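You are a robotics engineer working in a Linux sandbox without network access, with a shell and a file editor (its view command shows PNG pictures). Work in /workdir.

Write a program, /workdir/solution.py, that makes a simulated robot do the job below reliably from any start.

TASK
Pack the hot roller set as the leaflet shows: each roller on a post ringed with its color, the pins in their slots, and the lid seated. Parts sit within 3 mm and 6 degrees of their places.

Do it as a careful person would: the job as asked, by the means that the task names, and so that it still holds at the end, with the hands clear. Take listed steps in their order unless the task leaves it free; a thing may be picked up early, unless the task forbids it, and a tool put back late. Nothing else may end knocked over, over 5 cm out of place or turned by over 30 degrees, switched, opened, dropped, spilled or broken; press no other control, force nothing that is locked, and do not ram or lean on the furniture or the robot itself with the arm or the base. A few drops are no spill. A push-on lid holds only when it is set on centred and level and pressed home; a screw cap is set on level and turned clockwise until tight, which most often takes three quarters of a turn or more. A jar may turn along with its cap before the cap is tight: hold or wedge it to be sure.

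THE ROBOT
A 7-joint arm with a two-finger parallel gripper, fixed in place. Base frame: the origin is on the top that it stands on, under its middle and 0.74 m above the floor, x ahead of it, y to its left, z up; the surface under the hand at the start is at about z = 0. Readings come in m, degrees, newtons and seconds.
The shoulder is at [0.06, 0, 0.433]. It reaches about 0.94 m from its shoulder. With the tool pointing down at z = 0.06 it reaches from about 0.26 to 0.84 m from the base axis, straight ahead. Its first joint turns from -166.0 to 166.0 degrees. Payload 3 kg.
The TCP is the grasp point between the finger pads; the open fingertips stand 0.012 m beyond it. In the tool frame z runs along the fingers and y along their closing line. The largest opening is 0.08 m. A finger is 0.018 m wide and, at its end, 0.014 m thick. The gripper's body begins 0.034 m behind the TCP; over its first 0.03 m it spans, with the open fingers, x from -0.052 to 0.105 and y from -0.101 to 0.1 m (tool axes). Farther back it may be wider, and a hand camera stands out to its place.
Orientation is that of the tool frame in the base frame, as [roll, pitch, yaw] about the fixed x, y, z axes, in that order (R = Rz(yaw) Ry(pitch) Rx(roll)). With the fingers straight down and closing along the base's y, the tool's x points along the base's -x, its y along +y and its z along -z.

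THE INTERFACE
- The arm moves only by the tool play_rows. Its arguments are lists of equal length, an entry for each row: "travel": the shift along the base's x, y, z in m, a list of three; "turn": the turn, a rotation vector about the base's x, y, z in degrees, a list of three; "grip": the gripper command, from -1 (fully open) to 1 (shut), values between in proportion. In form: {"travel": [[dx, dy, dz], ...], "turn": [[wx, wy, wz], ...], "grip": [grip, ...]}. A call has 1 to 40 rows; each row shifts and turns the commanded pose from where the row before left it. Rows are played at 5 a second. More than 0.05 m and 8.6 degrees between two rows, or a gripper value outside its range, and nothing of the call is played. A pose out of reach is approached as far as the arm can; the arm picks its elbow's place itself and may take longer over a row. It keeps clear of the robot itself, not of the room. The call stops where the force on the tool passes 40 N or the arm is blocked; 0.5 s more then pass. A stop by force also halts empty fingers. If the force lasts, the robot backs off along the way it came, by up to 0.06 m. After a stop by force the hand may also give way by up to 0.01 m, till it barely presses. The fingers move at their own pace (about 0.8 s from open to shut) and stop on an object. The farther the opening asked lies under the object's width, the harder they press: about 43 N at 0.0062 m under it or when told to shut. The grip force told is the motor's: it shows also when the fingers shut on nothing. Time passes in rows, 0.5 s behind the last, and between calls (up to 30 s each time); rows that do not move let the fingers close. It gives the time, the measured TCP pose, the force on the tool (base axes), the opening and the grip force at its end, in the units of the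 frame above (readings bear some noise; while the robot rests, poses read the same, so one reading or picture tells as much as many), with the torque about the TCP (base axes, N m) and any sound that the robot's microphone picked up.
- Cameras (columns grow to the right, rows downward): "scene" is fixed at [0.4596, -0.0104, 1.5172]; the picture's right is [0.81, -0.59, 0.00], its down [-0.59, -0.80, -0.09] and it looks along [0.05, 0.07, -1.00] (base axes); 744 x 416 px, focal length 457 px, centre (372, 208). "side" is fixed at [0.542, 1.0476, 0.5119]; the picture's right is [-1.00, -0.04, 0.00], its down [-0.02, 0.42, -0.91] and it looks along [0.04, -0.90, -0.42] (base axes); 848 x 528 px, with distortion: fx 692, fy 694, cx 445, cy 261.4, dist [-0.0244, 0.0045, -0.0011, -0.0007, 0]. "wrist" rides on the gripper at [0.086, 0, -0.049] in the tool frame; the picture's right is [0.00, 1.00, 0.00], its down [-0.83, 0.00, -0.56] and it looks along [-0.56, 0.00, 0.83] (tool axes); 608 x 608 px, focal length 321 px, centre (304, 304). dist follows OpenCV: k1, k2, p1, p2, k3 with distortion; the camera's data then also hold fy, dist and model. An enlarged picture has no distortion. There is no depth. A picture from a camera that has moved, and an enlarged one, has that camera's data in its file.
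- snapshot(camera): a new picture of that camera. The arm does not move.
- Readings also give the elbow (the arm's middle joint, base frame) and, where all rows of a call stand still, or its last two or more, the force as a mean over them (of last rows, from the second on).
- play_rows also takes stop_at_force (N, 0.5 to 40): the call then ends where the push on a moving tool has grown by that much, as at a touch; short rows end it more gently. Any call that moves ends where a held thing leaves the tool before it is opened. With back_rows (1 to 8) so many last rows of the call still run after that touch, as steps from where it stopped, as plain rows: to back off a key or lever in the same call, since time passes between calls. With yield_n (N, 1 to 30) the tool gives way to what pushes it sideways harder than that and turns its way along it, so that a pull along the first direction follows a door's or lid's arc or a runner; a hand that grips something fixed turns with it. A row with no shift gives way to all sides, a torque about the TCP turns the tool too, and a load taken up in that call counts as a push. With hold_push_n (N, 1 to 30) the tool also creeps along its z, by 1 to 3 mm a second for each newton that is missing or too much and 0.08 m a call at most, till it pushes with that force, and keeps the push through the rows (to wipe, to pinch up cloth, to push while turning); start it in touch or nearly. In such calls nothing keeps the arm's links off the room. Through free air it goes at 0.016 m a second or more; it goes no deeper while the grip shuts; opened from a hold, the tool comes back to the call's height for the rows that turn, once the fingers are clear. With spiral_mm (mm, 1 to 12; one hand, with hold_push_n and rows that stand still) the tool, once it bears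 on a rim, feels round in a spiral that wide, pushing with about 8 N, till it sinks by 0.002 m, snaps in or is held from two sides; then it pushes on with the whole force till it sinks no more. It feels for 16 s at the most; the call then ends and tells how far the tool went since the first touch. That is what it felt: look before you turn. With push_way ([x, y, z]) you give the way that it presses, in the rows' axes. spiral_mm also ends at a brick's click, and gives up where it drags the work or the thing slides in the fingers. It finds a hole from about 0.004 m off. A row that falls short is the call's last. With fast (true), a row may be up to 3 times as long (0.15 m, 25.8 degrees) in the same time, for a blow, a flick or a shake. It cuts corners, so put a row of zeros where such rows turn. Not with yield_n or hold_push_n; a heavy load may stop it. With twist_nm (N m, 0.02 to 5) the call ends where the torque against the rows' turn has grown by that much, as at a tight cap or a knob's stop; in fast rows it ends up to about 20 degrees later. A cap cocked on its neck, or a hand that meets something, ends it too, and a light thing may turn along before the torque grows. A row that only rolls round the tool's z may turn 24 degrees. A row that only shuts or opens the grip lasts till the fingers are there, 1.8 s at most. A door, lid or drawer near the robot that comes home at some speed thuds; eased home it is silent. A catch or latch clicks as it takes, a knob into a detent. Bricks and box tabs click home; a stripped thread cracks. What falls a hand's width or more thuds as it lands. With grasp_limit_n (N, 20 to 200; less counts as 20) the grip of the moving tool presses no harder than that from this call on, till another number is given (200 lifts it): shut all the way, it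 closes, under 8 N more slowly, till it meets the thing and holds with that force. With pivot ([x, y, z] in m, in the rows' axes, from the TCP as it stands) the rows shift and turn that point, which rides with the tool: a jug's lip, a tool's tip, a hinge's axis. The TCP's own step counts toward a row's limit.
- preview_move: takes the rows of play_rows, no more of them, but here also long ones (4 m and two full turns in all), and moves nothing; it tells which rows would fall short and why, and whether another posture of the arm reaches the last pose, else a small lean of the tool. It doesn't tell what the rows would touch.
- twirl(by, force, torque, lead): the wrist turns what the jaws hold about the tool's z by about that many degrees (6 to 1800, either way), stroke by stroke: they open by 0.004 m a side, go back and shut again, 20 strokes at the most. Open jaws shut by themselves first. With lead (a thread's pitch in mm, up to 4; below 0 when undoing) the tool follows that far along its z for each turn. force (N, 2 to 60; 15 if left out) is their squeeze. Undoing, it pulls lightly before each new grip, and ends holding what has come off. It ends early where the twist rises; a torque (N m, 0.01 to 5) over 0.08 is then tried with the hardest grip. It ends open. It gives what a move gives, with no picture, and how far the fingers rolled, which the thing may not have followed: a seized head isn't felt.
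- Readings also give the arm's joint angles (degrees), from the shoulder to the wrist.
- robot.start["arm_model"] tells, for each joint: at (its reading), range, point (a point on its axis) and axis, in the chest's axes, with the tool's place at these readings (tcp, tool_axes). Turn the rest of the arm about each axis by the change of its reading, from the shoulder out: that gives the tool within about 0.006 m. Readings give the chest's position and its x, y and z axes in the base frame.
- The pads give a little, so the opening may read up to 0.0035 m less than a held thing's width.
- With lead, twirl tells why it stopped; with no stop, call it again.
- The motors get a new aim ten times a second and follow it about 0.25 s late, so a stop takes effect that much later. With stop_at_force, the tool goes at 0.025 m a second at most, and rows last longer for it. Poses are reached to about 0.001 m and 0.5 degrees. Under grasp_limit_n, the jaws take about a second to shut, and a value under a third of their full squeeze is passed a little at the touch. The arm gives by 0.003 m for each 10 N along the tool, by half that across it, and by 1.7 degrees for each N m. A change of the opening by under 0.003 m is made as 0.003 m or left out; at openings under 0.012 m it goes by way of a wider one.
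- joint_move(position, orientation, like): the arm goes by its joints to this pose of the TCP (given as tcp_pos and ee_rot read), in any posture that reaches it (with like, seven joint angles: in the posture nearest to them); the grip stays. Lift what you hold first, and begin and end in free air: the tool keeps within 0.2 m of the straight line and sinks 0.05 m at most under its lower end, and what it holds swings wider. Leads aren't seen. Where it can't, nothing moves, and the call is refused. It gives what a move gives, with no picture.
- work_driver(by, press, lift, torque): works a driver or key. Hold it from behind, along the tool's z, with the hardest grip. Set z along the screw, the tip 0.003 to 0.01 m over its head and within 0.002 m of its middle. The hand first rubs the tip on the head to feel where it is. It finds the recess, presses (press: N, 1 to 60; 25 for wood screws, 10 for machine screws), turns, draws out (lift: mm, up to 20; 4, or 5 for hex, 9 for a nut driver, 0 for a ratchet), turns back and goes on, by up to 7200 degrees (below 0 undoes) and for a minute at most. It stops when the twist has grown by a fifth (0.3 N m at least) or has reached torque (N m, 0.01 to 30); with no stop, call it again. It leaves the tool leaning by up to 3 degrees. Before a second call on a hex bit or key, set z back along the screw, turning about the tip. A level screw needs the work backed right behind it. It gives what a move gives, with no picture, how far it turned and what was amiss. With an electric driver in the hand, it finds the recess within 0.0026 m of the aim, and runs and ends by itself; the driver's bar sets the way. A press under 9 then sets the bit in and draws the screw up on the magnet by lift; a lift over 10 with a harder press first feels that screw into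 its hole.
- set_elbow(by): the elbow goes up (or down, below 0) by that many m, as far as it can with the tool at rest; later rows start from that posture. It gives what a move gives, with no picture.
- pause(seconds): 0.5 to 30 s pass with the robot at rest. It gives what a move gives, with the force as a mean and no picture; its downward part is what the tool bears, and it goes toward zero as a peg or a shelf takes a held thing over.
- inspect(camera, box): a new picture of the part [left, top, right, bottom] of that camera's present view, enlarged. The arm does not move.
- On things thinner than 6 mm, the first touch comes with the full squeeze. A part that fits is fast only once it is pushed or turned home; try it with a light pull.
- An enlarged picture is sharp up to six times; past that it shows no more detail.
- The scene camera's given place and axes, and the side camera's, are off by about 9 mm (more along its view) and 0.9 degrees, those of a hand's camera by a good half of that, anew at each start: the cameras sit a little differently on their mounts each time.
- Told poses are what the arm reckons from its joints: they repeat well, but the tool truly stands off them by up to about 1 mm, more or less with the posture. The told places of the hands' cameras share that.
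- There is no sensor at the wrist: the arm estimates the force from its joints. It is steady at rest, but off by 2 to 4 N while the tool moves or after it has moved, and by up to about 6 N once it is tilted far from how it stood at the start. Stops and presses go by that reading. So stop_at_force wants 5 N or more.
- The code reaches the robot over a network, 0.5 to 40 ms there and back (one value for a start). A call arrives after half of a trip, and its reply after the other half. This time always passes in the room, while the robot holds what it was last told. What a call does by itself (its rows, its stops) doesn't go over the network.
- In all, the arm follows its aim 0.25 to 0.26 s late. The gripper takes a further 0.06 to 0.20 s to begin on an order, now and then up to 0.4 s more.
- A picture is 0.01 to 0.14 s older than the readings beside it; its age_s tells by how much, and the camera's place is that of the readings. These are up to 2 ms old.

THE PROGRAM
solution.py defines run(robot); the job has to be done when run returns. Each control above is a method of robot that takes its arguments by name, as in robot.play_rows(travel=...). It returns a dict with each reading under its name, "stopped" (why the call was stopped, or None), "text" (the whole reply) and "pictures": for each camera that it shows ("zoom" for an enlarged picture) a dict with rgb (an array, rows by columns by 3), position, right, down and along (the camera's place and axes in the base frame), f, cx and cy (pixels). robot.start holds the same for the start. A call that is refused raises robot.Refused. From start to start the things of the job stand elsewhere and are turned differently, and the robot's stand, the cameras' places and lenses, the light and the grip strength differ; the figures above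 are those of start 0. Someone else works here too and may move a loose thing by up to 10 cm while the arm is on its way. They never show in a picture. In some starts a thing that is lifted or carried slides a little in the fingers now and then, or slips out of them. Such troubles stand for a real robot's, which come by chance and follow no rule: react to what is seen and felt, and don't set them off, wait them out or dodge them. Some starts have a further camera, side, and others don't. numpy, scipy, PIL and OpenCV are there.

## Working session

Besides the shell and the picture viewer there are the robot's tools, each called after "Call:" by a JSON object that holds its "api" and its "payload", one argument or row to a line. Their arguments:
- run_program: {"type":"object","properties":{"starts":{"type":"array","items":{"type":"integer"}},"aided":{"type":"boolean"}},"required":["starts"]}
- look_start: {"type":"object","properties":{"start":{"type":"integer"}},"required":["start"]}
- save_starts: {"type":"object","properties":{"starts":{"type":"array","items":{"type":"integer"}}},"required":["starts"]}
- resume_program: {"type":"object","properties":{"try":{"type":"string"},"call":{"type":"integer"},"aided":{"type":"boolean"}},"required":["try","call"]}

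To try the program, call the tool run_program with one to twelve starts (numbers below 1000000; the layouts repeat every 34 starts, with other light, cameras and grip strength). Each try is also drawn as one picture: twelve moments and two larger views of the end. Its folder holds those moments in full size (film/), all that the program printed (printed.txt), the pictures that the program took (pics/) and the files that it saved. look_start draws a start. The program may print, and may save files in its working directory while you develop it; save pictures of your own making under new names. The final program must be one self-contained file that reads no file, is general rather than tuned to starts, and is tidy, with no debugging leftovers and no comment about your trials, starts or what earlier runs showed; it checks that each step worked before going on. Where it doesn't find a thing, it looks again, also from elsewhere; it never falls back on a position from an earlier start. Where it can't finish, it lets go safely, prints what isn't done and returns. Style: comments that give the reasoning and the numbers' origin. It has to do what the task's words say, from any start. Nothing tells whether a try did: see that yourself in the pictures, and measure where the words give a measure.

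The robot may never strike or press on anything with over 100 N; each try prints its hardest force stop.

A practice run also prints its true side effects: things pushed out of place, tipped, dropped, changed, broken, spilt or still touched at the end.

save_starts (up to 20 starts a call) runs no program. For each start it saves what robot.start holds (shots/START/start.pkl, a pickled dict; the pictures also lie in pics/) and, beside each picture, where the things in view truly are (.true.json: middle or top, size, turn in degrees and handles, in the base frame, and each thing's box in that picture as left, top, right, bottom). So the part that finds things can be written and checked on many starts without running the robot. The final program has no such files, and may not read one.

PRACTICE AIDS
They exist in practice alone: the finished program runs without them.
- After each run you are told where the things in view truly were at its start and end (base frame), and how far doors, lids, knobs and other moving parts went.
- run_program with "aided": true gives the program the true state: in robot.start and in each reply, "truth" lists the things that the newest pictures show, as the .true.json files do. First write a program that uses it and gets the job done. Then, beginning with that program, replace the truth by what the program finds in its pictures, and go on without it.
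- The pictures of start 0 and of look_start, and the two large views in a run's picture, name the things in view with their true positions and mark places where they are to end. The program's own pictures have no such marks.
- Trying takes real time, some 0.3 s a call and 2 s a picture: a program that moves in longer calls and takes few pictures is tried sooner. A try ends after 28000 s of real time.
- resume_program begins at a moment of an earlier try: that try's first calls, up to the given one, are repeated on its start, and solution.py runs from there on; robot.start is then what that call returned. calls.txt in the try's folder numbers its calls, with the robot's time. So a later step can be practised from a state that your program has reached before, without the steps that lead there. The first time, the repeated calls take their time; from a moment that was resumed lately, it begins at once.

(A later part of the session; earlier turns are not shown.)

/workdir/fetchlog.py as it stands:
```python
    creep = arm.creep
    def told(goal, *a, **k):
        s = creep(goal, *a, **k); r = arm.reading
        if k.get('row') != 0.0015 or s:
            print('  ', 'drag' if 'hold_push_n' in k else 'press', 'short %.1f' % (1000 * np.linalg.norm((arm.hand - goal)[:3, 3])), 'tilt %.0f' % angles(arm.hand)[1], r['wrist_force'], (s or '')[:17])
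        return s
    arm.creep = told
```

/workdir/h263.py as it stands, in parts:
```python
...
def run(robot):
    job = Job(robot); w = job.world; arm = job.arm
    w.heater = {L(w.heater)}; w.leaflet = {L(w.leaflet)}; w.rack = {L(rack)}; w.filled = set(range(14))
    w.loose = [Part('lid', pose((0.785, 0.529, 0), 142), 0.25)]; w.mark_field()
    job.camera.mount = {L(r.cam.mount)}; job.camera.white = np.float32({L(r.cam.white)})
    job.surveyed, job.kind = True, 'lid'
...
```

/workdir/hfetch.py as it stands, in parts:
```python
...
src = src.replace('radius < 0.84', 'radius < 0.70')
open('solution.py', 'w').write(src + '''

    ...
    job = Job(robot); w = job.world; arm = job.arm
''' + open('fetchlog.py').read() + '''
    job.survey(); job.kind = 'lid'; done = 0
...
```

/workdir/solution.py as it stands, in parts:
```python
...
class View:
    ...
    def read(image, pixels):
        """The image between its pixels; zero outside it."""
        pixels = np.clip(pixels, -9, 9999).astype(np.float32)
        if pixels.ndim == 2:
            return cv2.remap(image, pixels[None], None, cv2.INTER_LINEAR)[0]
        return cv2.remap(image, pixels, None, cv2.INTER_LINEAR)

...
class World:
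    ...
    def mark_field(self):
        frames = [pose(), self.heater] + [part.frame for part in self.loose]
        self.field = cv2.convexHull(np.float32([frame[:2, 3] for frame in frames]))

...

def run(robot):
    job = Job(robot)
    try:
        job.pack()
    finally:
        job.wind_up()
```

```bash
cd /workdir && python3 - <<'EOF'
s=open('runs/058_start213/solution.py').read(); t=s[s.rindex('def run(robot):'):]
t=t.replace("    job.surveyed = True", "    w.mark_field()\n"+open('fetchlog.py').read()+"    job.surveyed = True")
open('solution.py','w').write(open('good_085.py').read()+'\n\n'+t)
EOF
python3 -c "import solution"
```

```text
(no output)
```

Call:
{"api": "resume_program", "payload": {
  "try": "049_start213",
  "call": 506
}}

```text
start 213: the program ran to its end; ended at 1213 s after 216 calls; force stops 0; side effects: none; picture: runs/086_start213/film.png
truly, at the start (base frame, m): roller heater middle [0.379, 0.023, 0.046], turned -51.0 degrees; jumbo roller middle [0.774, -0.263, 0.031], turned -73.0 degrees; jumbo roller middle [0.726, -0.049, 0.031], turned -106.0 degrees; jumbo roller middle [0.733, -0.162, 0.031], turned 174.0 degrees; jumbo roller middle [0.505, -0.171, 0.031], turned 131.0 degrees; large roller middle [0.573, -0.133, 0.031], turned 170.0 degrees; large roller middle [0.543, -0.385, 0.031], turned 78.0 degrees; large roller middle [0.527, 0.115, 0.031], turned -138.0 degrees; small roller middle [0.574, 0.038, 0.031], turned -6.0 degrees; small roller middle [0.458, 0.152, 0.031], turned -11.0 degrees; roller pin middle [0.223, 0.219, 0.035], turned -30.0 degrees; roller pin middle [0.238, 0.245, 0.035], turned -30.0 degrees; roller pin middle [0.253, 0.271, 0.035], turned -30.0 degrees; roller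 pin middle [0.266, 0.294, 0.035], turned -30.0 degrees; roller pin middle [0.281, 0.32, 0.035], turned -30.0 degrees; roller lid middle [0.078, 0.424, 0.051], turned 141.0 degrees
truly, at the end (base frame, m): roller heater middle [0.379, 0.023, 0.046], turned -51.0 degrees; jumbo roller middle [0.404, 0.044, 0.077], turned -33.0 degrees; jumbo roller middle [0.369, 0.086, 0.077], turned -126.0 degrees; jumbo roller middle [0.439, 0.001, 0.077], turned 169.0 degrees; jumbo roller middle [0.334, 0.128, 0.077], turned -144.0 degrees; large roller middle [0.339, 0.017, 0.077], turned 149.0 degrees; large roller middle [0.309, 0.053, 0.077], turned 87.0 degrees; large roller middle [0.28, 0.09, 0.077], turned -174.0 degrees; small roller middle [0.367, -0.017, 0.077], turned -57.0 degrees; small roller middle [0.394, -0.05, 0.077], turned 149.0 degrees; roller pin middle [0.414, -0.093, 0.08], turned 129.0 degrees; roller pin middle [0.451, -0.063, 0.08], turned 129.0 degrees; roller pin middle [0.431, -0.08, 0.08], turned -51.0 degrees; roller pin middle [0.47, -0.048, 0.08], turned 129.0 degrees; roller pin middle [0.489, -0.033, 0.08], turned 129.0 degrees; roller lid middle [0.38, 0.023, 0.09], turned -51.0 degrees
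plan pin None True [0.482 0.229 0.036] [ 45. -15.  -0.] [0.464 0.211 0.036]
   press short 4.9 tilt -15 [-1.0, 0.3, -2.1] stopped in row 25
   drag short 1.4 tilt -15 [-1.0, -1.7, 4.2] 
Setback: no grip leaves room for the pin.
plan pin None True [0.474 0.222 0.02 ] [ 60. -15.   0.] [0.686 0.01  0.02 ]
   press short 8.2 tilt -15 [-0.6, -1.1, -0.8] stopped in row 17
   drag short 2.2 tilt -15 [-2.5, 3.0, 5.1] 
plan pin None False [0.683 0.006 0.013] [-40.   0.   0.] [ 0.676 -0.176  0.014]
   press short 0.7 tilt 0 [0.3, -0.4, -1.1] 
plan pin 10 False [ 0.676 -0.176  0.016] [72. 30.  0.] [ 0.427 -0.085  0.103]
   press short 0.1 tilt 30 [-0.4, -1.3, 0.2] 
plan lid 14 False [0.078 0.424 0.097] [141.   0.   0.] [0.38  0.024 0.136]
   press short 0.9 tilt 0 [-0.5, 0.7, -0.1] 
Done: all rollers and pins are packed and the lid is seated.
```

```bash
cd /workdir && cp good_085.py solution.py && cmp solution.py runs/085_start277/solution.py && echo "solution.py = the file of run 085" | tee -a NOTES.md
```

```text
solution.py = the file of run 085
```

```bash
cd /workdir; cmp solution.py runs/085_start266/solution.py && echo same; grep -c "^def run" solution.py; grep -nE "^(import|from) " solution.py; grep -nE "\bopen\(|pickle|truth|imwrite|\.save\(|np\.load" solution.py; grep -niE "#.*(trial|start [0-9]|earlier run|debug|todo)" solution.py; grep -n "print(" solution.py; awk 'length>100' solution.py | wc -l
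```

```text
same
1
9:import contextlib
10:import copy
11:import functools
12:import itertools
13:from dataclasses import dataclass
15:import cv2
16:import numpy as np
17:from scipy.ndimage import gaussian_filter, gaussian_filter1d
18:from scipy.optimize import least_squares
19:from scipy.spatial.distance import cdist
20:from scipy.spatial.transform import Rotation
2108:            print(f'Setback: the {name(plan.kind)} came up with the open fingers.')
2187:                print(f'Setback: {trouble}.')
2190:                print(f'Setback: a measurement gave no result ({trouble}).')
2202:        print(f'Not done; still to be packed: {", ".join(left)}.' if left
0
```

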